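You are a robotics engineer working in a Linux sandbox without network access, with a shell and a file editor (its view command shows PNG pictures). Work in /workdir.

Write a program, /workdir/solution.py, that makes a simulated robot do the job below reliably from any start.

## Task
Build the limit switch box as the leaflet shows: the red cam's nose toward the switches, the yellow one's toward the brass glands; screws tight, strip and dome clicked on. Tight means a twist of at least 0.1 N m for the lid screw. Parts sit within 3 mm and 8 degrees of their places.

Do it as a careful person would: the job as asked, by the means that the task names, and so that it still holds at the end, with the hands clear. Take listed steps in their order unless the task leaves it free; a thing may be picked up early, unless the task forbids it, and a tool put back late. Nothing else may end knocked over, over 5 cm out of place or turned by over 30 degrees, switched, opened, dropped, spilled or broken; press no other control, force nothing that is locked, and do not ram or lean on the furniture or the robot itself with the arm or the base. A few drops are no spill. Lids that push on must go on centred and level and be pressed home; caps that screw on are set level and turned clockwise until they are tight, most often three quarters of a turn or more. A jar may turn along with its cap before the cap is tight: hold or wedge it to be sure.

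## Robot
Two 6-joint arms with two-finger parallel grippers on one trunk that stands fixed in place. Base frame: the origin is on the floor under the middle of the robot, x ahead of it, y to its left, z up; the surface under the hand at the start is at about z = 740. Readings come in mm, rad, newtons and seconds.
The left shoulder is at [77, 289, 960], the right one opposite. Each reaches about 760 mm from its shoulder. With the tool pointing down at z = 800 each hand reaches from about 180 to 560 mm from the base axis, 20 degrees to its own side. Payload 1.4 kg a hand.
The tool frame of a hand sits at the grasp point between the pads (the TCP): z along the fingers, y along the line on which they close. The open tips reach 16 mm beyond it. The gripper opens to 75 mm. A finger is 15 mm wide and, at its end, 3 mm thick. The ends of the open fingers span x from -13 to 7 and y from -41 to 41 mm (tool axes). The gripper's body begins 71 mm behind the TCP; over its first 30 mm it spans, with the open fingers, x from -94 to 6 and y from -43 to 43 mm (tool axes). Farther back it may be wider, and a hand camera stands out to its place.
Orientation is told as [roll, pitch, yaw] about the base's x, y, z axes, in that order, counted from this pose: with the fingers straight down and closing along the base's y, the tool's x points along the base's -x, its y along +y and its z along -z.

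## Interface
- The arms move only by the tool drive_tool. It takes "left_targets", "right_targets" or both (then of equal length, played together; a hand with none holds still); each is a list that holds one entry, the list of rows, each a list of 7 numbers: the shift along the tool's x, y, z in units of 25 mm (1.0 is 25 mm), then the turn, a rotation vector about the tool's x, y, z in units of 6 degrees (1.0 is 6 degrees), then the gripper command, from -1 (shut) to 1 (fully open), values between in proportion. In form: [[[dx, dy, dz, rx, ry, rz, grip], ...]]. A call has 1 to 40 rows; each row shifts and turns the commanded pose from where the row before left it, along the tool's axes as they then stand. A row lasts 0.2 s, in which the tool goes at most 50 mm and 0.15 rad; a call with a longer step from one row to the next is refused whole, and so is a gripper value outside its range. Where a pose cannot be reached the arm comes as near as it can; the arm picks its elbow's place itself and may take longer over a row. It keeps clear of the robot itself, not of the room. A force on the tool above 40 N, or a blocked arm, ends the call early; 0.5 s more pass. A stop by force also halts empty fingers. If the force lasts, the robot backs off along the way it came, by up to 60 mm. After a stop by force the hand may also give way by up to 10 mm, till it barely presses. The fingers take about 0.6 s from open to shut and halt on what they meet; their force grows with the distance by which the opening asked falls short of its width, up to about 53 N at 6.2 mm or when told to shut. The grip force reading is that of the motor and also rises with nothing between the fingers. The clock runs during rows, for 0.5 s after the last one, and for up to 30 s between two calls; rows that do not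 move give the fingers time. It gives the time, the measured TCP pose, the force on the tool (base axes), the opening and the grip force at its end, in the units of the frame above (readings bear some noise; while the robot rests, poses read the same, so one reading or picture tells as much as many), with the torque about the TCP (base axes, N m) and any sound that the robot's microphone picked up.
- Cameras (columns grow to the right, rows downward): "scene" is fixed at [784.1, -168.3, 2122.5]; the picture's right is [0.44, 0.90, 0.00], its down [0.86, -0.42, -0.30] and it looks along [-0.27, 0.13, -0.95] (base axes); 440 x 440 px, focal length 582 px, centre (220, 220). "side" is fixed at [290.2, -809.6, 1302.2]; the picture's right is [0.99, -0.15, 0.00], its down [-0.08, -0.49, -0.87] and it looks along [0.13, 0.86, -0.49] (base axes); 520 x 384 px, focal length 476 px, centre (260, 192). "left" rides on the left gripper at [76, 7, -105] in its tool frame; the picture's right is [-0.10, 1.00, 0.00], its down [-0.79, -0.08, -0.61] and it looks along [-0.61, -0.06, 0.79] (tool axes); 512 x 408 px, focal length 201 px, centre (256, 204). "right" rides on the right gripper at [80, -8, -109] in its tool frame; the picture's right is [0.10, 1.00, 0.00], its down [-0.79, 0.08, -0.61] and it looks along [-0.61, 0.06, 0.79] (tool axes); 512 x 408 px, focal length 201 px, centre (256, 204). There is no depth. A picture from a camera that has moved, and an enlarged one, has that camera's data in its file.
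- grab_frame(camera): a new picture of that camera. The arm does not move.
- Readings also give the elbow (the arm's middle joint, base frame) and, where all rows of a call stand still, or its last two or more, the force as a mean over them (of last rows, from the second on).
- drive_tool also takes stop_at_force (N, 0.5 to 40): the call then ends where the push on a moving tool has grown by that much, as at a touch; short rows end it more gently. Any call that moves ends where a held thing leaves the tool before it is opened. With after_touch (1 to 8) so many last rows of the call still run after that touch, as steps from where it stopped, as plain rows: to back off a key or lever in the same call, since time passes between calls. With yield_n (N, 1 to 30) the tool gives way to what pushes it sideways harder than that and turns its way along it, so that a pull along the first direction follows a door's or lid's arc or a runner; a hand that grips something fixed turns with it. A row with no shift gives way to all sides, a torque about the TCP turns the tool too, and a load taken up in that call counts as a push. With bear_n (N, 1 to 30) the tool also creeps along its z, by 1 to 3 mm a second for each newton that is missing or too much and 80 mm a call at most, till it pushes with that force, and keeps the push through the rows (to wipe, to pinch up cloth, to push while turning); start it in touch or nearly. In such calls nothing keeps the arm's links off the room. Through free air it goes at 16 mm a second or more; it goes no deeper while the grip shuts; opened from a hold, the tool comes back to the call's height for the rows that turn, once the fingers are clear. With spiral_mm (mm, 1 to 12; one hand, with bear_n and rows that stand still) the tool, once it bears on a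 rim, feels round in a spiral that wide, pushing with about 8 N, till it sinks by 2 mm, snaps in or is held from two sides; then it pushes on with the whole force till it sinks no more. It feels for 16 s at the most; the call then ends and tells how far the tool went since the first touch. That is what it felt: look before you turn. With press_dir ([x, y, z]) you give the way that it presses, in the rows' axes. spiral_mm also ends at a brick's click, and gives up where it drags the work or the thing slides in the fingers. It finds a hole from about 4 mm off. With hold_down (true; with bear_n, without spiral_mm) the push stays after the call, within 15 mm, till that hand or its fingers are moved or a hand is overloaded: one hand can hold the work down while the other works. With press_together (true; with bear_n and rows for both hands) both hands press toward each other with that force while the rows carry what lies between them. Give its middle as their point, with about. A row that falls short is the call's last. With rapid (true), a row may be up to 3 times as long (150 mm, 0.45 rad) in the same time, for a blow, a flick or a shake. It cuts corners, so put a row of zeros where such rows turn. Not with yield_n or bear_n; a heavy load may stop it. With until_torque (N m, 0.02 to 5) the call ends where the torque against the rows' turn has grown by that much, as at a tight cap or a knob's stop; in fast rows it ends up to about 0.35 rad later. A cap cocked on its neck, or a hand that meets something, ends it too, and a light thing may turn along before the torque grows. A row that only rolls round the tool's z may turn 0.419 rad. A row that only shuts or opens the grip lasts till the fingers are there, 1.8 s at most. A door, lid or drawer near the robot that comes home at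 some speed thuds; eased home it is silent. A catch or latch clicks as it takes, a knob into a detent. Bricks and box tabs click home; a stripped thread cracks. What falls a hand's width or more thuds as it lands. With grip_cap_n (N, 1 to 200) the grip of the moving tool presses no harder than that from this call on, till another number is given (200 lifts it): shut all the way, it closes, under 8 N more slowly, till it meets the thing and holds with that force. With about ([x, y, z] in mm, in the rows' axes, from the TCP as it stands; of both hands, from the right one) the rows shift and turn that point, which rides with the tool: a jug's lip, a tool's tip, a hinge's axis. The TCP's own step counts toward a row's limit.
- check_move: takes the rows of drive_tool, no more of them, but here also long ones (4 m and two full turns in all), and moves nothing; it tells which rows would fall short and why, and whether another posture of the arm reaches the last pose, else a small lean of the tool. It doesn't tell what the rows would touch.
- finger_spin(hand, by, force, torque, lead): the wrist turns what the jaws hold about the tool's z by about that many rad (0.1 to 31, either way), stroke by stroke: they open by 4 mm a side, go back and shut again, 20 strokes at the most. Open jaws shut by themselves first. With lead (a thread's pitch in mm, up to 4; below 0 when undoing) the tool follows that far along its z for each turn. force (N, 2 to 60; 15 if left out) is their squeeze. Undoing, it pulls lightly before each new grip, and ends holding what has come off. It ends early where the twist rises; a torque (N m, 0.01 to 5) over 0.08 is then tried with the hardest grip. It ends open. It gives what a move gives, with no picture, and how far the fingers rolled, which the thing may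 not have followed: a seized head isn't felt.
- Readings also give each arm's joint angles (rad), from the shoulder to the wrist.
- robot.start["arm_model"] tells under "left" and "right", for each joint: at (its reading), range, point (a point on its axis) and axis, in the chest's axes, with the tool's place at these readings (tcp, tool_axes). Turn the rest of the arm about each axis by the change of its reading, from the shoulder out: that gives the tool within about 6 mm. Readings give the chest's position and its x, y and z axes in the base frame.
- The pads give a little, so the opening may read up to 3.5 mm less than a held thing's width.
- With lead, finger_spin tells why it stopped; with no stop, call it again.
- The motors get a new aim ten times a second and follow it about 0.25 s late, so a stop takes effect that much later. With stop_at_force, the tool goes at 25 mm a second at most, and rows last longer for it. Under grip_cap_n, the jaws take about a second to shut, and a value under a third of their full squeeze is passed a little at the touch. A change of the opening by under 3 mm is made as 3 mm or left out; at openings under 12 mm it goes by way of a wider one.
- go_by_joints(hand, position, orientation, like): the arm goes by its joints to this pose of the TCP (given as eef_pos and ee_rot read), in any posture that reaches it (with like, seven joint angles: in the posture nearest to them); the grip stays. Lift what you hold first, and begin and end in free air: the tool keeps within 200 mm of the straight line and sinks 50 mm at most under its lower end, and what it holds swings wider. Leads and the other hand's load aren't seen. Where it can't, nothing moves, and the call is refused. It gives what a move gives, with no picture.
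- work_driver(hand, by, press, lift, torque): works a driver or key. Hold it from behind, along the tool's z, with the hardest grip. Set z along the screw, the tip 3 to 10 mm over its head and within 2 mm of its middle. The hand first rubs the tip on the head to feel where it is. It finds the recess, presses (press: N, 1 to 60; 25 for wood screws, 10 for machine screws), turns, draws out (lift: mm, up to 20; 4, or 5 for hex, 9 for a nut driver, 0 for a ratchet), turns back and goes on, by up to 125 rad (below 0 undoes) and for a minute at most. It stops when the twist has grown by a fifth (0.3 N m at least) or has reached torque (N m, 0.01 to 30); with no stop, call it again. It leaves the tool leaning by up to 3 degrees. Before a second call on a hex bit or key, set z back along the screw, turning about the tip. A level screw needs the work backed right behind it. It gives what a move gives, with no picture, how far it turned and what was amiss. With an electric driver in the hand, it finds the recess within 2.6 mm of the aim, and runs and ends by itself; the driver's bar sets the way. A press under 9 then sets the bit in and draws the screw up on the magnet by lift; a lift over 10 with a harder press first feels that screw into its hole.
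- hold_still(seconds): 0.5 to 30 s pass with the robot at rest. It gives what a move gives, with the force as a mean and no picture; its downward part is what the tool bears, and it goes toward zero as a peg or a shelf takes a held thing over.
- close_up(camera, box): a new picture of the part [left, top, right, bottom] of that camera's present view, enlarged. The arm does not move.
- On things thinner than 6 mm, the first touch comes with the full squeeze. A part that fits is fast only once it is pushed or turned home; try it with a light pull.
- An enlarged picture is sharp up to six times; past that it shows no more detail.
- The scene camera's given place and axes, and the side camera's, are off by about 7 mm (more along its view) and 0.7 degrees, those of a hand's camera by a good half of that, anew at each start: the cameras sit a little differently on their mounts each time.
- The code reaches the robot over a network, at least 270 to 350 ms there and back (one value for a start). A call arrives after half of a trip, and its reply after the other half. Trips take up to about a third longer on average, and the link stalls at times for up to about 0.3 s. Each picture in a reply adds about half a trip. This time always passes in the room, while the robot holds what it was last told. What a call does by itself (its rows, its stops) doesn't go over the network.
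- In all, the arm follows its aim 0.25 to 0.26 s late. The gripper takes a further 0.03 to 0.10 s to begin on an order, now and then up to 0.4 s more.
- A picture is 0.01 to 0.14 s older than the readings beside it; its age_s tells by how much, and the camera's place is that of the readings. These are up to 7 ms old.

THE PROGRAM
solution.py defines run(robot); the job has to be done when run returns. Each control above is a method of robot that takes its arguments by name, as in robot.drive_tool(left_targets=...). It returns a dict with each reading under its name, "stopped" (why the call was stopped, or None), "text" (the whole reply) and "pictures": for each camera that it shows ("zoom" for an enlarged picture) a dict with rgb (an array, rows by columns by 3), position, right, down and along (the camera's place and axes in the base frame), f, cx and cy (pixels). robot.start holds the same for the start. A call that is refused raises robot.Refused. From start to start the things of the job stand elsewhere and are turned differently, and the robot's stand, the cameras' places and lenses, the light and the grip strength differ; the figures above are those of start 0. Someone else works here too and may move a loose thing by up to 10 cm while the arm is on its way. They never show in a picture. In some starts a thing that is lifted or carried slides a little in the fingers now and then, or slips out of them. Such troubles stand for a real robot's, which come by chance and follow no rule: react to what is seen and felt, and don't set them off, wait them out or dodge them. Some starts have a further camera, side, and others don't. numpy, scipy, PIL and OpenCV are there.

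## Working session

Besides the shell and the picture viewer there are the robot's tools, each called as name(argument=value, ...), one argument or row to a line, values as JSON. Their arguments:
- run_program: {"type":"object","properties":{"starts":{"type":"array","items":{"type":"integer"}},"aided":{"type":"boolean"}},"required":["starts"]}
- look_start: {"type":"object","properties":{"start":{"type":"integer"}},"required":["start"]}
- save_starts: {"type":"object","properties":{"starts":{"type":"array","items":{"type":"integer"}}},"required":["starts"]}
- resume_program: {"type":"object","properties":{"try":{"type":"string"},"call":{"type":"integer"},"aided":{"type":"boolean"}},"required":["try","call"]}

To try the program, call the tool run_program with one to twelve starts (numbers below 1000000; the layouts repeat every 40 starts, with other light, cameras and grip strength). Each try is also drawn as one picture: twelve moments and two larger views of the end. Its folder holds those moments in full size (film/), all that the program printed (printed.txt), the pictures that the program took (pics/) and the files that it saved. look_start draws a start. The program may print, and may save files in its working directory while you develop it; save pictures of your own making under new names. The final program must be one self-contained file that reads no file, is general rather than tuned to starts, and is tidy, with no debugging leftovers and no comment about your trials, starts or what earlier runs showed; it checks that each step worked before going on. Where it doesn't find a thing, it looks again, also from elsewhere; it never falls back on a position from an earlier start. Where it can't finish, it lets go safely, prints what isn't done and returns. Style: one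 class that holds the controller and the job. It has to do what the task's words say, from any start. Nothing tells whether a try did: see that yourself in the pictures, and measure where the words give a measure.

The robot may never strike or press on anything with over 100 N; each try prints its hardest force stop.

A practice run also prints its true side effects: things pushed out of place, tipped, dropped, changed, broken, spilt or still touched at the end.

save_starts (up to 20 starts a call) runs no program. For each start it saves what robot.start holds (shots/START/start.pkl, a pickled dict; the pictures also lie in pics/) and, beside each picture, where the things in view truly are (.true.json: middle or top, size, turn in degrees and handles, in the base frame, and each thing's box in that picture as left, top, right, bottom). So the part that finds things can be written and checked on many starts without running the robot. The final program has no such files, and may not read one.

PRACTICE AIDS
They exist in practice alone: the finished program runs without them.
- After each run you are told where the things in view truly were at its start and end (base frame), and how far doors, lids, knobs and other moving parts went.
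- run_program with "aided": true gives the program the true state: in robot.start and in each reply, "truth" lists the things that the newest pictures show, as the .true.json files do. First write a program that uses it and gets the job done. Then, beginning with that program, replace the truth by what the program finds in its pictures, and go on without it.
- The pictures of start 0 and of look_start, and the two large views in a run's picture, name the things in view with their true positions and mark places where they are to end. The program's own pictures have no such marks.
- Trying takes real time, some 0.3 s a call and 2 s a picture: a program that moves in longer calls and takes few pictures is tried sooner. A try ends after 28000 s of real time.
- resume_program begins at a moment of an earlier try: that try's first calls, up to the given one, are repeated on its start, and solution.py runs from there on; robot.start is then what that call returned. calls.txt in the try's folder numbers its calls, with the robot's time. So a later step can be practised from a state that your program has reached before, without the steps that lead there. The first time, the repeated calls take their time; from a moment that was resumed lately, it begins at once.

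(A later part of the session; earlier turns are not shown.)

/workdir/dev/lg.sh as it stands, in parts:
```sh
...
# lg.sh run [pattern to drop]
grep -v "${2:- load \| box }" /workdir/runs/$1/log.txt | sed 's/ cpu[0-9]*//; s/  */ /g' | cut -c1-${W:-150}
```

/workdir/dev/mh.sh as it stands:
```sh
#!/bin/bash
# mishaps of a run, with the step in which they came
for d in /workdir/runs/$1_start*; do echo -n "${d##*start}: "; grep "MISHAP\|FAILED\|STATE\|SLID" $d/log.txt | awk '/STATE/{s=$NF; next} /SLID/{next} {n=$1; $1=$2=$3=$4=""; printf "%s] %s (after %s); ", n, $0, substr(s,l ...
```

```bash
cd /workdir; cat src/e_space.py; cd dev; ./mh.sh 038
```

```text
# ---------------------------------------------------------------- keeping clear
# An obstacle is a pose and its blocks. What moves is a set of balls: rows of centre and radius.

WIDE = 75.0     # the gripper's full opening
FAR = 40.0      # clearances are told up to this
MARGIN = 20.0   # the clearance kept on longer moves
HOVER = 72.0    # how far above a part on the table such a move ends
REGRIP = 4.0    # the cost of putting a part down to take it anew
BATCH = 600     # the most poses that are checked at once
PAD_POINTS = [(0, 6), (0, 4), (0, 2), (3, 4), (3.5, 2.5), (-3, 4)]     # across the pad, and from its end
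PARKED = np.array([1.1, 0.1, 1.45, 1.4, 0, 0])
ANYTHING = np.array([block(400, 900, 700, 1020, x=830), block(400, 900, 700, 880, x=500)])
LOW_THINGS = np.array([block(400, 900, 700, 788, x=500), *[block(200, 200, 700, 870, 890, s * 640) for s in BOTH]])
TRUNK = np.array([block(125, 440, 785, 855, x=38), post(50, 855, 1700, x=-35),
                  *[post(55, 855, 1010, 60, s * 289) for s in BOTH]])
GUARD = 7.0     # how far the robot's own guard keeps an arm from the rest of the robot
GUARDED = TRUNK + GUARD * np.array([0, 0, 0, 0, 0, 1, 1])


def distance(blocks, points):
    """Signed distance from each point to the nearest of the blocks."""
    def beyond(a, b):
        return np.hypot(np.maximum(a, 0), np.maximum(b, 0)) + np.minimum(np.maximum(a, b), 0)

    d = np.abs(points[..., None, :] - blocks[:, :3]) - blocks[:, 3:6]
    return beyond(beyond(d[..., 0], d[..., 1]) - blocks[:, 6], d[..., 2]).min(-1)


def bounds(blocks):
    half = blocks[:, 3:6] + blocks[:, 6:] * [1, 1, 0]
    return (blocks[:, :3] - half).min(0), (blocks[:, :3] + half).max(0)


def clearance(balls, obstacles, floor=TABLE):
    """For each set of balls, the least gap to the floor and the obstacles."""
    centres, radii = balls[..., :3], balls[..., 3]
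    room = np.minimum((centres[..., 2] - radii).min(1) - floor, FAR)
    low_end, high_end = centres - radii[..., None] - FAR, centres + radii[..., None] + FAR
    for X, blocks in obstacles:
        low, high = bounds(blocks)
        middle, half = apply(X, (low + high) / 2), np.abs(X[:3, :3]) @ (high - low) / 2
        sets, which = np.nonzero(low_end[..., 2] < middle[2] + half[2])
        near = ((low_end[sets, which] < middle + half) & (high_end[sets, which] > middle - half)).all(1)
        sets, which = sets[near], which[near]
        np.minimum.at(room, sets, distance(blocks, apply(inverse(X), centres[sets, which])) - radii[sets, which])
    return room


def between(balls, others):
    """For each set of balls, the least gap to the other balls."""
    a, b = balls[..., :, None, :].astype(np.float32), others[..., None, :, :].astype(np.float32)
    apart = np.sqrt(sum((a[..., k] - b[..., k]) ** 2 for k in range(3)))
    return (apart - a[..., 3] - b[..., 3]).min((-1, -2))


def carried(X, balls):
    """Balls that ride on each of the poses X."""
    centres = balls[:, :3] @ np.swapaxes(X[..., :3, :3], -1, -2) + X[..., None, :3, 3]
    return np.concatenate([centres, np.broadcast_to(balls[:, 3:], centres.shape[:-1] + (1,))], -1)


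def filling(blocks):
    """Balls that roughly fill the blocks."""
    balls = []
    for row in blocks:
        half = row[3:6] + row[6] * np.array([1, 1, 0])
        radius = np.clip(half.min(), 4, 16)
        steps = [np.linspace(-h, h, int(np.ceil(h / radius)) + 1) for h in np.maximum(half - radius, 0)]
        centres = np.stack(np.meshgrid(*steps), -1).reshape(-1, 3) + row[:3]
        balls.append(np.c_[centres, np.full(len(centres), radius)])
    return np.vstack(balls)


GRIPPER = np.array([*[(x, y, -82, 17) for x in (-80, -56, -32, -8) for y in (-30, 0, 30)],
                    (-87, 0, -100, 28), (20, 0, -122, 18), (50, 0, -120, 18), (85, 0, -115, 32),
                    *[(-44, 0, z, 38) for z in (-110, -140, -170)]], float)


@functools.lru_cache(64)
def hand_balls(opening):
    """The hand in the tool's frame; the last ones are the gripper's body and the camera."""
    balls = []
    for z, back, inner, outer, count in [(14.8, -7.8, 0, 2.4, 4), (11, -11, 0, 3.2, 5), (6, -16, 0.4, 4.2, 5),
                                         (0, -22, 1, 5.4, 6), (-8, -32, 1.6, 7.4, 7), (-18, -44, 1, 12, 5),
                                         (-30, -60, 1, 18, 5), (-45, -94, 2, 25, 5), (-60, -94, 0, 26, 5)]:
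        radius = (outer - inner) / 2
        balls += [(x, s * (opening + outer + inner) / 2, z, radius)
                  for x in np.linspace(back + radius, 6.5 - radius, count) for s in BOTH]
    return np.vstack([balls, GRIPPER])


def rough_hand(opening):
    """The hand in fewer and larger balls."""
    finger = [(-3, 7, 11), (-12, -12, 19), (-16, -44, 25), (-48, -42, 23), (-78, -56, 22)]
    return np.vstack([[(x, s * (opening / 2 + radius / 4), z, radius) for x, z, radius in finger for s in BOTH], GRIPPER])


def straddles(name, tools, widths):
    """Which of the tool's poses in a part's frame leave the fingers clear of it, a little wider than these widths."""
    fits = np.zeros(len(tools), bool)
    for width in set(widths):
        for these in np.array_split(np.flatnonzero(widths == width), (widths == width).sum() // BATCH + 1):
            balls = carried(tools[these], hand_balls(width + 3))
            fits[these] = clearance(balls, [(np.eye(4), KINDS[name]['blocks'])], -np.inf) > 0.2
    return fits


@functools.cache
def holds(name, askew=False):
    """The ways to hold a kind of part: the tool's poses in the part's frame, the part's width there, and a cost.

    Askew holds are not square to its faces. They will do to fetch it out of a tight spot.
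    """
    if askew:
        dice, count = np.random.default_rng(0), 40000 // len(KINDS[name]['twins'])
        index, skews = dice.integers(len(holds(name)[0]), size=count), dice.uniform(-0.45, 0.45, (3, count))
        skews *= dice.uniform(0.3, 1, count)
        tools, widths, costs = (column[index] for column in holds(name))
        turns = axis_turns(0, skews[0]) @ axis_turns(1, skews[1]) @ axis_turns(2, skews[2])
        tools, widths = tools @ pose(turns, 12 * UP) @ pose(at=-12 * UP), np.round(widths)
        costs = costs + 30 * (skews[0] ** 2 + skews[2] ** 2)
        for _ in range(4):
            widths += 3 * ~straddles(name, tools, widths)
    else:
        ways = []
        for centre, line, width, cost in KINDS[name]['grips']:
            across = unit(cross(line, UP if abs(line[2]) < 0.9 else np.array([1.0, 0, 0])))
            for side, turn, (aside, depth) in itertools.product(BOTH, range(0, 360, 15), PAD_POINTS):
                along = rot(line * np.radians(turn)) @ across
                R = np.c_[cross(side * line, along), side * line, along]
                ways.append((pose(R, centre - R @ [aside, 0, 16 - depth]), width,
                             cost + 0.07 * (6 - depth) ** 2 + 0.02 * aside ** 2))
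        tools, widths, costs = (np.array(column) for column in zip(*ways))
    fits = straddles(name, tools, widths)
    return tools[fits], widths[fits], costs[fits]


def driver_hold(tilt):
    """The tool's pose on the driver's sides, tilted from its axis so that the camera is on the side of the tip."""
    R = rot_y(tilt) @ rot_x(180)
    return pose(R, np.interp(tilt, [30, 40, 50, 55], [150, 144, 132, 129]) * UP - 8 * R[:, 2])


def leaning(G):
    """By how many degrees a screw at G in the tool's frame points away from the camera's side."""
    return np.degrees(np.arctan2(G[..., 0, 2], -G[..., 2, 2]))


def leant(G, lean):
    """A screw's pose G, swung about its head to this lean."""
    head = pose(at=apply(G, HEAD * UP))
    return head @ pose(axis_turns(1, np.radians(leaning(G) - lean))) @ inverse(head) @ G


def upward(tools):
    """Straight up from each tool, but slanting away from the robot's shelf where that is near."""
    return unit(UP + np.clip((230 - tools[..., :1, 3]) / 70, 0, 0.8) * [1, 0, 0])


def way_out(tools):
    """The way that is nearest to upward for each tool, with the fingers moving in their own plane."""
    up, line = upward(tools), tools[..., :3, 1]
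    return unit(up - (up * line).sum(-1, keepdims=True) * line)


def drawn_back(tool, by, name):
    """The tool drawn back from a thing: upward, but endwise from the driver, which stands higher than the fingers."""
    return shifted(tool, by * (-1.4 * tool[:3, 2] if name == 'driver' else way_out(tool)))


def link_balls(arm, q):
    """Tool poses for the true joint angles q, and balls round wrist, forearm and upper arm."""
    X, chain = forward(arm, q)
    shoulder, elbow, pitch, wrist = np.moveaxis(chain, -2, 0)
    motor = (axis_turns(2, q[..., 0]) @ axis_turns(1, q[..., 1:4].sum(-1) - np.pi))[..., :, 0]
    forearm = (axis_turns(2, q[..., 0]) @ axis_turns(1, q[..., 1:3].sum(-1)))[..., :, 2] * arm['fore'] * np.cos(arm['bend'])
    centres = [wrist + 70 * motor, wrist + 35 * motor] + [pitch - t * forearm for t in (0, 0.25, 0.5, 0.75, 1)]
    centres += [shoulder + t * (elbow - shoulder) for t in (1, 0.75, 0.5)]
    radii = np.broadcast_to(np.array([45, 45, 50, 44, 55, 62, 62, 66, 45, 45])[:, None], q.shape[:-1] + (10, 1))
    return X, np.concatenate([np.stack(centres, -2), radii], -1)


def shortest_way(nodes, length, is_free):
    """The shortest chain of free straight steps from the first node to the second, or None."""
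    cost, checked = length(nodes[:, None] - nodes) + 20, set()
    for _ in range(150):
        before = dijkstra(cost, indices=0, return_predecessors=True)[1]
        if before[1] < 0:
            break
        way = [1]
        while way[-1]:
            way.append(before[way[-1]])
        for a, b in zip(way, way[1:]):
            if (a, b) not in checked and not is_free(nodes[a], nodes[b]):
                cost[a, b] = cost[b, a] = np.inf
                break
            checked.add((a, b))
        else:
            return nodes[way[::-1]]
    return None
69: [497] strip did not click home (after yellow_cam); [756] first screw sits badly in fingers (after lid); 
70: [613] first screw sits badly in fingers (after lid); 
71: [656] first screw sits badly in fingers (after lid); [845] right hand slid off lid (after second_screw); [883] driver missed head of first screw (after second_screw); 
72: [183] left hand did not get where it should (after ind_the_parts); [253] left hand did not get where it should (after _within_reach); [551] first screw sits badly in fingers (after lid); [731] right arm was stopped on its way (after second_screw); [733] left arm was stopped on its way (after second_screw); [735] left arm was stopped on its way (after second_screw); [737] left arm was stopped on its way (after second_screw); [739] left arm was stopped on its way (after second_screw); [739] ('first screw',) it went wrong 5 times (after second_screw); [741] left arm was stopped on its way (after second_screw); [743] left arm was stopped on its way (after second_screw); [745] left arm was stopped on its way (after second_screw); [747] left arm was stopped on its way (after second_screw); [749] left arm was stopped on its way (after second_screw); [751] left arm was stopped on its way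 (after 
73: [67] () driver or leaflet was not found (after find_the_base); 
74: [265] upper switch is not where it was (after spacer); [630] first screw sits badly in fingers (after lid); 
75: [486] strip did not click home (after yellow_cam); [557] strip did not click home (after yellow_cam); [981] drum did not go down (after e_driver_back); 
76: [580] left hand did not get where it should (after lid); [856] left arm was stopped on its way (after e_first_screw); 
77: [298] upper switch is not where it was (after spacer); [728] right arm was stopped on its way (after second_screw); 
78: [596] first screw sits badly in fingers (after lid); [858] driver missed head of second screw (after e_first_screw); 
79: [619] left hand did not get where it should (after lid); [784] driver missed head of first screw (after second_screw); [826] left arm was stopped on its way (after second_screw); [842] right arm was stopped on its way (after second_screw); [856] right arm was stopped on its way (after second_screw); 
86: [197] lower switch is not where it was (after _within_reach); [392] red cam did not go down (after upper_switch); [548] strip did not click home (after yellow_cam); [885] right arm was stopped on its way (after e_first_screw); [895] right arm was stopped on its way (after e_first_screw); [898] left arm was stopped on its way (after e_first_screw); [899] left arm was stopped on its way (after e_first_screw); [902] left arm was stopped on its way (after e_first_screw); [902] ('second screw',) it went wrong 5 times (after e_first_screw); [903] left arm was stopped on its way (after e_first_screw); [906] left arm was stopped on its way (after e_first_screw); [907] left arm was stopped on its way (after e_first_screw); [958] driver did not go down (after _second_screw); [1007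] driver did not go down (after _second_screw); [1066] driver did not go down (after _second_screw); [1116] driver did 
```

```bash
cd /workdir/dev; for s in 69 70 73 75 76 77; do echo "== $s"; grep -B2 "grip .* screw" ../runs/038_start$s/log.txt | grep -v watch | sed 's/ cpu[0-9]*//; s/  */ /g' | cut -c1-220; done
```

```text
== 69
 [650] drive_tool {'grip_cap_n': 200} stopped in row 2 (left hand): the held thing left the tool; the commanded pose is now the measured one stopped in row 2 (left hand): the held thing left the tool; the commanded pose 
[651 1326s] grip first screw 9.7 11.0 49.8 [ 2.23 -1.68 -1.63]
--
 [784] drive_tool {'grip_cap_n': 200} None 
[784 1585s] grip first screw 10.1 11.0 5.3 [ 3.19 -0.87 0.15]
--
 [853] drive_tool {'grip_cap_n': 200} None 
[853 1720s] grip second screw 10.1 11.0 6.6 [ 0.22 0.3 -0.68]
== 70
 [472] drive_tool {'grip_cap_n': 200} None 
[472 898s] grip first screw 9.6 11.0 54.3 [ 0.62 -1.26 -0.45]
--
 [503] drive_tool {'grip_cap_n': 200} stopped in row 2 (left hand): the held thing left the tool; the commanded pose is now the measured one stopped in row 2 (left hand): the held thing left the tool; the commanded pose 
[504 977s] grip first screw 9.3 11.0 52.4 [ 0.5 1.25 -0.72]
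--
 [641] drive_tool {'grip_cap_n': 200} None 
[641 1237s] grip first screw 10.2 11.0 7.3 [-0.31 0.57 -0.18]
--
 [709] drive_tool {'grip_cap_n': 200} None 
[709 1362s] grip second screw 10.2 11.0 7.5 [-0.22 0.1 -0.25]
== 73
== 75
 [679] drive_tool {'grip_cap_n': 200} None 
[679 1395s] grip first screw 10.3 11.0 5.5 [ 0.04 -0.11 0.56]
--
 [735] drive_tool {'grip_cap_n': 200} None 
[735 1503s] grip second screw 10.1 11.0 8.4 [ 0.23 -0.27 -0.25]
== 76
 [490] drive_tool {'grip_cap_n': 200} stopped in row 2 (left hand): the held thing left the tool; the commanded pose is now the measured one stopped in row 2 (left hand): the held thing left the tool; the commanded pose 
[491 948s] grip first screw 9.4 11.0 54.6 [-0.85 0.8 -0.35]
--
 [612] drive_tool {'grip_cap_n': 200} None 
[612 1172s] grip first screw 10.1 11.0 7.3 [-0.07 -0.91 0.21]
--
 [685] drive_tool {'grip_cap_n': 200} None 
[685 1304s] grip second screw 9.4 11.0 55.8 [-0.87 -0.23 -0.23]
--
 [714] drive_tool {'grip_cap_n': 200} None 
[714 1373s] grip second screw 10.1 11.0 7.9 [-0.14 0.18 -0.59]
== 77
 [550] drive_tool {'grip_cap_n': 200} None 
[550 1093s] grip first screw 9.4 11.0 50.5 [ 0.4 -0.64 -0.04]
--
 [581] drive_tool {'grip_cap_n': 200} None 
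[581 1165s] grip first screw 10.3 11.0 5.7 [ 0.44 0.04 -0.41]
--
 [629] drive_tool {'grip_cap_n': 200} None 
[629 1262s] grip second screw 9.4 11.0 51.4 [-0.67 0.15 -1.34]
--
 [659] drive_tool {'grip_cap_n': 200} None 
[659 1329s] grip second screw 10.3 11.0 6.9 [-1.39 -0.02 -0.84]
```

```bash
cd /workdir/dev; for s in 69 70 71 74 75 76 77 78 79 86; do echo "== $s"; grep "heard\| press " ../runs/038_start$s/log.txt | sed 's/ cpu[0-9]*//; s/  */ /g; s/drive_tool {} None//' | cut -c1-70 | tr '\n' ';' | cut -c1-1500; echo; done
```

```text
== 69
[487 970s] press 9 [-0.2, 1.6, 8.7];[488 972s] press 15 [0.9, 0.9, 12.6];[489 974s] press 21 [0.9, 2.0, 22.9];[490 976s] press 27 [-0.5, 2.2, 28.4];[491 978s] press 33 [2.0, 3.0, 33.6];[552 1104s] press 9 [-0.2, 0.0, 10.1]; [553]  heard: snap;[553 1106s] press 15 [-1.4, 0.5, 15.0]; [969]  heard: click; [970]  heard: click; [1020]  heard: click;[1144 2301s] press 9 [0.0, 0.6, 8.7]; [1145]  heard: snap;[1145 2303s] press 15 [0.5, 0.3, 13.9];

== 70
[411 783s] press 9 [-0.3, -0.3, 8.9]; [412]  heard: snap;[412 785s] press 15 [0.0, -0.4, 16.3]; [801]  heard: click; [843]  heard: click;[962 1847s] press 9 [-1.7, -2.4, 7.7]; [963]  heard: snap;[963 1850s] press 15 [0.2, 0.9, 13.4];

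== 71
[489 942s] press 9 [0.9, 0.3, 8.4];[490 944s] press 15 [-1.5, 1.2, 12.9]; [491]  heard: snap;[491 946s] press 21 [0.5, 2.3, 16.7]; [932]  heard: click; [979]  heard: click;[1100 2124s] press 9 [-1.1, 0.2, 9.0];[1101 2126s] press 15 [-0.5, 0.7, 13.8]; [1102]  heard: snap;[1102 2128s] press 21 [-1.4, 1.0, 20.0];

== 74
[463 911s] press 9 [0.4, 0.1, 8.2];[464 912s] press 15 [-0.2, -0.5, 13.8]; [465]  heard: snap;[465 914s] press 21 [-0.5, -1.6, 18.6]; [808]  heard: click; [848]  heard: click;[978 1924s] press 9 [0.0, 1.0, 7.9]; [979]  heard: snap;[979 1926s] press 15 [0.9, -0.2, 12.6];

== 75
[476 994s] press 9 [0.5, 0.2, 7.5];[477 996s] press 15 [-0.5, 0.6, 16.2];[478 998s] press 21 [-1.7, 0.0, 21.9];[479 1000s] press 27 [-2.0, 0.8, 24.7];[480 1003s] press 33 [-2.1, 0.6, 33.1];[548 1135s] press 9 [0.2, -0.2, 9.4];[549 1137s] press 15 [0.6, 3.3, 13.8];[550 1140s] press 21 [0.4, 0.7, 21.8]; [551]  heard: snap;[551 1142s] press 27 [-0.5, 1.3, 26.3]; [552]  heard: pop;[614 1264s] press 9 [0.4, 0.9, 8.5];[615 1266s] press 15 [0.0, 1.4, 12.3]; [616]  heard: snap;[616 1268s] press 21 [0.8, 1.8, 19.8]; [850]  heard: click; [893]  heard: click;[1074 2179s] press 9 [0.7, -0.6, 10.0]; [1075]  heard: snap;[1075 2181s] press 15 [0.2, -0.8, 16.9];

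== 76
[434 839s] press 9 [1.0, 0.1, 8.5]; [435]  heard: snap;[435 841s] press 15 [-0.3, 0.1, 14.7]; [837]  heard: click; [902]  heard: click;[1011 1922s] press 9 [1.3, 1.0, 9.4];[1012 1924s] press 15 [-0.8, 1.1, 13.1]; [1013]  heard: snap;[1013 1926s] press 21 [0.5, -0.2, 19.4];

== 77
[493 984s] press 9 [0.0, -1.0, 8.6];[494 986s] press 15 [0.4, 0.1, 13.8]; [495]  heard: snap;[495 988s] press 21 [0.0, -0.1, 17.7]; [768]  heard: click; [811]  heard: click;[924 1828s] press 9 [-0.3, 0.4, 6.9]; [925]  heard: snap;[925 1829s] press 15 [0.6, 1.0, 14.0];

== 78
[411 813s] press 9 [0.0, -0.7, 8.4]; [412]  heard: snap;[412 815s] press 15 [-0.2, -0.9, 15.1]; [815]  heard: click; [895]  heard: click;[1014 2048s] press 9 [-1.1, 0.3, 7.4];[1015 2050s] press 15 [1.1, -0.3, 12.6]; [1016]  heard: snap;[1016 2052s] press 21 [-1.1, -0.8, 19.0];

== 79
[469 964s] press 9 [-0.6, 0.1, 7.9]; [470]  heard: snap;[470 967s] press 15 [-0.2, 0.4, 14.2]; [823]  heard: click; [895]  heard: click; [946]  heard: click;[1068 2199s] press 9 [0.0, 1.5, 8.1];[1069 2201s] press 15 [0.6, -0.4, 12.4]; [1070]  heard: snap;[1070 2203s] press 21 [0.7, -0.3, 19.6];

== 86
[539 1063s] press 9 [0.0, 0.4, 9.7];[540 1065s] press 15 [-1.1, 0.3, 14.8];[541 1067s] press 21 [-3.5, 0.3, 22.4]; [542]  heard: snap;[542 1069s] press 27 [-2.1, 1.3, 28.7]; [543]  heard: pop;[604 1191s] press 9 [2.0, -1.3, 9.9];[605 1193s] press 15 [-0.6, 0.0, 14.2]; [606]  heard: snap;[606 1195s] press 21 [-1.1, 0.2, 18.5]; [866]  heard: click;
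```

```bash
cd /workdir; cat src/g_sight.py src/h_survey.py; cat dev/ed.py
```

```text
    # ------------------------------------------------------------ looking

    def look(self, hand, point, radius):
        """An enlarged picture of what lies within radius of the point."""
        lens = dict(self.lens[hand], camera=self.tool(hand) @ self.mount[hand])
        across = swing(UP, point - lens['camera'][:3, 3])
        pixels = project(lens, point + np.c_[ring(radius, n=8), np.zeros(8)] @ across.T)
        frame = np.array(lens['rgb'].shape[1::-1])
        half = frame / 2 * np.clip((np.ptp(pixels, axis=0) / frame).max(), 1 / 6, 1)
        middle = np.clip((pixels.min(0) + pixels.max(0)) / 2, half, frame - half)
        box = [int(round(edge)) for edge in np.r_[middle - half, middle + half]]
        picture = self.robot.close_up(camera=hand, box=box)['pictures']['zoom']
        read = camera_pose(picture) @ inverse(self.stated_mount[hand])
        tool = true_pose(self.arms[hand], read)
        blockers = np.vstack([fingers_at(round(self.width(hand)))['faces'], prism(rect(52, 60, -44), -100, -62)['faces']])
        view = make_view(picture, tool @ self.mount[hand])
        view['tint'][:2] = self.tints[hand]
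        return dict(view, blockers=apply(tool, blockers), hand=hand, read=read, tool=tool)

    def vantage(self, hands, point, span, wish, but=()):
        """Takes a hand's camera to where it sees the point from span mm away, and tells which hand.

        wish gives a cost to rows of viewing directions and motor angles.
        """
        options = []
        for hand in hands:
            arm, count = self.arms[hand], 700
            outward = np.arctan2(*(point - arm['root'])[1::-1])
            pitch, lean, roll, aside, ahead, far = self.dice.uniform(-1, 1, (6, count))
            R = (axis_turns(2, outward) @ axis_turns(1, pitch - 0.2) @ axis_turns(0, 0.7 * lean)
                 @ axis_turns(2, 1.9 * roll) @ DOWN)
            along = (R @ unit(np.c_[-0.2 + 0.06 * ahead, 0.25 * aside, np.ones(count)])[..., None])[..., 0]
            eyes = point - along * span * (1 + 0.15 * far[:, None])
            q, slack = motor_joints(arm, pose(R, eyes - R @ self.mount[hand][:3, 3]))
            cost = wish(along, q) + 0.1 * np.linalg.norm(q - self.joints(hand), axis=1) + 0.4 * (hand in self.parked)
            best = [k for k in np.argsort(cost) if slack[k] > 0.06][:160]
            if best:
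                sight = np.linspace(eyes[best], point - 15 * along[best], 16, axis=1)
                sight = np.concatenate([sight, np.broadcast_to(np.linspace(10, 5, 16)[:, None], (len(best), 16, 1))], -1)
                free = (self.room(hand, q[best]) > MARGIN) & (
                    clearance(sight, [(np.eye(4), TRUNK), *self.obstacles(but)], 0) > 0)
                options += [(cost[k], hand, q[k]) for k in np.array(best)[free]]
        for _, hand, q in sorted(options, key=lambda option: option[0])[:5]:
            if self.travel(hand, q):
                return hand
        return None

    def facing(self, view, but=()):
        """The view with the known things in it as blockers."""
        eye, faces = view['camera'][:3, 3], [view['blockers'], prism(rect(125, 440, 38), 785, 855)['faces']]
        middle, corner = rays(view, [np.array(view['rgb'].shape[1::-1]) / 2, (0, 0)])
        for other, thing in self.things.items():
            low, high = bounds(KINDS[thing['kind']]['blocks'])
            toward = apply(thing['X'], (low + high) / 2) - eye
            extent = np.degrees(np.linalg.norm(high - low) / 2 / np.linalg.norm(toward))
            if other not in (*but, *PLATES) and angle(toward, middle) < angle(corner, middle) + extent:
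                faces.append(apply(thing['X'], model_of(thing['kind'])['faces']))
        return dict(view, blockers=np.vstack(faces))

    # ------------------------------------------------------------ getting to know the arms

    def measure_fingers(self, hand):
        """Finds how the camera sits on the hand, from pictures of the open fingers before the table."""
        views, side = [], 1 if hand == 'left' else -1
        for turn in (0.5, -0.1, -0.6):
            self.travel(hand, np.array([side * turn, 0.15, 1.45, 1.45, 0, -side * turn]))
            view = self.look(hand, apply(self.tool(hand), [-10, 0, 0]), 55)
            views.append(dict(moved_view(view, inverse(view['tool'])), blockers=np.zeros((0, 4, 3))))
        fingers, ray = fingers_at(round(self.width(hand))), -unit(self.mount[hand][:3, 3])
        middle = fingers['point'].mean(0)
        guesses = [pose(at=apply(X, middle) - middle) for depth in range(-20, 21, 5)
                   for X in search(fingers, [pose(at=depth * ray)], views[0], 20, 1)]
        X, score, _ = best_fit(fingers, guesses, views, 5, prior=(np.eye(4), firmness(12, 0.33)))
        self.note('fingers', hand, score, gap(np.eye(4), X))
        if score > 0.4:
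            self.mount[hand] = inverse(X) @ self.mount[hand]
        return score > 0.4

    def sight_base(self, hand, span):
        """Looks at the base from a posture unlike the earlier ones, and fits the arms' errors anew."""
        def wish(along, q):
            novelty = np.min([np.linalg.norm((q - earlier) * [2, 2, 2, 1, 1, 0.6], axis=1) for earlier in stations], 0)
            return 4 * np.maximum(along[:, 2] + 0.7, 0) - np.minimum(novelty, 2)

        base, model, stations = self.things['base'], model_of('base'), self.stations[hand]
        middle = apply(base['X'], 50 * UP)
        if not self.vantage([hand], middle, span, wish, ['base']):
            return False
        reach = 110 if len(stations) < 3 else 45
        stations.append(self.joints(hand))
        view = self.facing(self.look(hand, middle, 90 + reach), ['base'])
        guesses = search(model, [base['X'] @ pose(rot_z(turn)) for turn in (-10, 0, 10)], view, reach, 3)
        if not guesses:
            return False
        X = best_fit(model, guesses, [view], 10, 0.8, hops=3)[0]
        view = self.facing(self.look(hand, apply(X, 50 * UP), 95), ['base'])
        half_turn = pose(rot_z(180))
        fits = [best_fit(model, [X @ turn], [view], 4, 0.35, hops=4) for turn in (np.eye(4), half_turn)]
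        X, score = max((fits[0][0], fits[0][1]), (fits[1][0] @ half_turn, fits[1][1]), key=lambda fit: fit[1])
        self.note('sight', hand, fits[0][1], fits[1][1], gap(base['X'], X))
        if score < 0.4:
            return False
        base['lead'] += fits[0][1] - fits[1][1]
        self.sightings.append((hand, view['read'], inverse(view['tool']) @ X))
        base['X'], misses = calibrate(self.arms, self.sightings, base['X'])
        self.note('misses', np.abs(misses).mean(0), np.abs(misses).max(0))
        return True

    def learn_arms(self, span, count):
        for hand in HANDS[::-1]:
            seen = sum(self.sight_base(hand, span) for _ in range(count))
            if seen < count - 1 and sum(self.sight_base(hand, span) for _ in range(count)) + seen < count - 1:
                raise LookupError(f'the {hand} camera lost sight of the base')

    # ------------------------------------------------------------ finding the things

    def taken(self, places, margin=0, but=PLATES):
        """Which of the places lie within a known thing."""
        return clearance(np.c_[places, np.full(len(places), margin)][:, None], self.obstacles(but), 0) < 0

    def scan(self, places, span, radius, slope=-1.0):
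        """Pictures of the table round each of the places, as cells: view, centre and reach."""
        cells = []
        for place in np.array(places, float):
            hand = self.vantage(HANDS if abs(place[1]) < 200 else [HANDS[int(place[1] < 0)]], place, span,
                                lambda along, q: 3 * np.abs(along[:, 2] - slope), list(self.things))
            if hand:
                cells.append((self.look(hand, place, radius), place, 0.85 * radius))
        return cells

    def scan_table(self, shift=0):
        rows = [[(x + shift / 2, y + shift, TABLE + 8) for x in (255, 435, 615)[::1 - 2 * (k % 2)]]
                for k, y in enumerate(range(540, -541, -180))]
        return self.scan(sum(rows, []), 370, 125)

    def candidates(self, kind_, cells, tries):
        """Likely poses of a kind of thing in these cells, best first."""
        radius, found = model_of(kind_)['radius'], []
        places = [(heat, place, view) for view, centre, reach in cells for heat, place in leads(kind_, view, centre, reach)]
        for heat, place, view in sorted(places, key=lambda lead: -lead[0]):
            if len(found) < tries and not self.taken([place - 4 * UP], 6)[0] and all(
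                    np.linalg.norm(place - earlier) > 0.5 * radius for *_, earlier in found):
                view = self.facing(view)
                if in_sight(view, place[None] + 8 * UP)[0]:
                    evidence, X = recognise(kind_, view, place, 0.7 * radius)
                    found.append((evidence + heat, X, place))
        found.sort(key=lambda fit: -fit[0])
        self.note('candidates', kind_, [(round(float(e), 2), p[:2].round()) for e, X, p in found[:5]])
        return [X for merit, X, _ in found if merit > 0.3]

    def inspect(self, name):
        """Looks closely at a thing from two sides, and fits its pose. Tells whether it is what it seemed."""
        thing, views, ways = self.things[name], [], []
        kind_, model = thing['kind'], model_of(thing['kind'])
        beneath = self.fitted() if thing['X'][2, 3] > TABLE + 35 else []

        def wish(along, q):
            return 4 * np.abs(along[:, 2] + 0.78) + sum(5 * np.maximum(along @ way - 0.45, 0) for way in ways)

        for _ in range(2):
            middle = apply(thing['X'], model['middle'])
            hand = self.vantage(HANDS, middle, 215 + 1.2 * model['radius'], wish, [name, *beneath])
            if not hand:
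                return False
            views.append(self.facing(self.look(hand, middle, 1.2 * model['radius'] + 18), [name]))
            ways.append(unit(middle - views[-1]['camera'][:3, 3]))
        quality, X, thing['firm'] = identify(kind_, thing['X'], views)
        thing['X'] = unspun(kind_, X, rot_z(np.degrees(np.arctan2(X[1, 2], X[0, 2]))))
        self.note('inspect', name, quality, apply(thing['X'], model['middle']), heading(thing['X']), angle(thing['X'][:3, 2], UP))
        middle = apply(thing['X'], model['middle'])
        return quality > KINDS[kind_]['least'] and not self.taken([middle], but=[name, *PLATES, *beneath])[0]

    def find(self, name, cells):
        """Tries the likely places of a part in these cells. Tells whether it was found."""
        kind_ = STEPS[name]['kind']
        self.things.pop(name, None)
        likely = self.candidates(kind_, cells, 8)
        for X in likely[:3] + likely[:1]:
            self.things[name] = dict(kind=kind_, X=X)
            if self.inspect(name):
                return True
            del self.things[name]
        return False

    def seek(self, name, near=None):
        """Searches anew for a part: round where it was last, then all over the table."""
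        self.things.pop(name, None)
        around = [] if near is None else [[(*near[:2], TABLE + 8)], np.c_[ring(130, *near[:2], 5), np.full(5, TABLE + 8)]]
        if not (any(self.find(name, self.scan(places, 370, 150)) for places in around)
                or any(self.find(name, self.scan_table(shift)) for shift in (0, 70))):
            raise LookupError(f'the {name} was not found')

    def find_large(self, kind_, cells):
        guesses = [X for cell in cells for X in self.candidates(kind_, [cell], 3)[:1]]
        fits = [([judge(kind_, X, [view])[0] for view, *_ in cells], X) for X in guesses]
        self.note('large', kind_, [(np.round(marks, 2), X[:3, 3].round()) for marks, X in fits])
        marks, X = max(fits, key=lambda fit: max(fit[0]) + 0.3 * sum(fit[0]), default=([0], None))
        if max(marks) > 0.6:
            self.things[kind_] = dict(kind=kind_, X=X, lead=0.0)
        return max(marks) > 0.6

    def find_flat(self, kind_, cells):
        score, X = sweep(kind_, [view for view, *_ in cells], lambda places: self.taken(places, but=()))
        self.note('flat', kind_, score, X[:3, 3], heading(X))
        if score > 0.25:
            self.things[kind_] = dict(kind=kind_, X=X)
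        return score > 0.25

    def locate_base(self):
        """Learns how the cameras sit, finds the base, and roughly learns the errors of the arms on it."""
        for hand in HANDS:
            self.park(hand)
        for hand in HANDS if 'base' not in self.things else ():
            if not any(self.measure_fingers(hand) for _ in range(3)):
                raise LookupError(f'the {hand} camera does not show its fingers')
        if 'base' not in self.things and not any(
                self.find_large('base', self.scan([(x, y + shift, 790) for y in (-130, 130)], 400, 240))
                for x, shift in ((450, 0), (380, 60), (500, -200), (500, 200))):
            raise LookupError('the base was not found')
        self.learn_arms(380, 4)

    def locate_tall_things(self):
        """Finds the driver and the leaflet, so that the arms may come nearer to the table and be known better."""
        cells = []
        for slope, x, shift in ((-0.6, 660, 0), (-0.7, 600, -60), (-0.5, 660, 60), (-0.8, 540, 0), (-0.6, 720, 120)):
            cells += self.scan([(x, y + shift, 860) for y in (330, 80, -200)], 430, 300, slope)
            if (STOOD in self.things or self.find_large(STOOD, cells[-3:])) & (
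                    'leaflet' in self.things or self.find_flat('leaflet', cells)):
                break
        else:
            raise LookupError('the driver or the leaflet was not found')
        self.unseen = LOW_THINGS
        self.learn_arms(260, 3)
        if not any(self.inspect(STOOD) for _ in range(3)):
            raise LookupError('the driver was not found')
        X = self.things.pop(STOOD)['X']
        self.things.update(stand=dict(kind='stand', X=X), driver=dict(kind='driver', X=X @ IN_STAND, firm=firmness(3, 2)))
        if self.things['base']['lead'] < 0:
            self.things['base']['X'] = self.things['base']['X'] @ pose(rot_z(180))

    def locate_parts(self):
        cells = self.scan_table()
        for plate in PLATES:
            if plate not in self.things:
                self.find_flat(plate, cells)
        for name in sorted(STEPS, key=lambda name: -model_of(STEPS[name]['kind'])['radius']):
            self.find(name, cells)
        for name in STEPS:
            if name not in self.things:
                self.seek(name)
import os
os.chdir('/workdir')
def path(f): return f if '.' in f else f'src/{f}.py'
def sub(f,a,b,n=1):
    f=path(f); s=open(f).read(); assert s.count(a)>=1,(f,a); open(f,'w').write(s.replace(a,b) if n==0 else s.replace(a,b,n))
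def cut(f,a,b,new):
    """replace from a up to (not including) b"""
    f=path(f); s=open(f).read(); i=s.index(a); j=s.index(b,i+1) if b else len(s); open(f,'w').write(s[:i]+new+s[j:])
```

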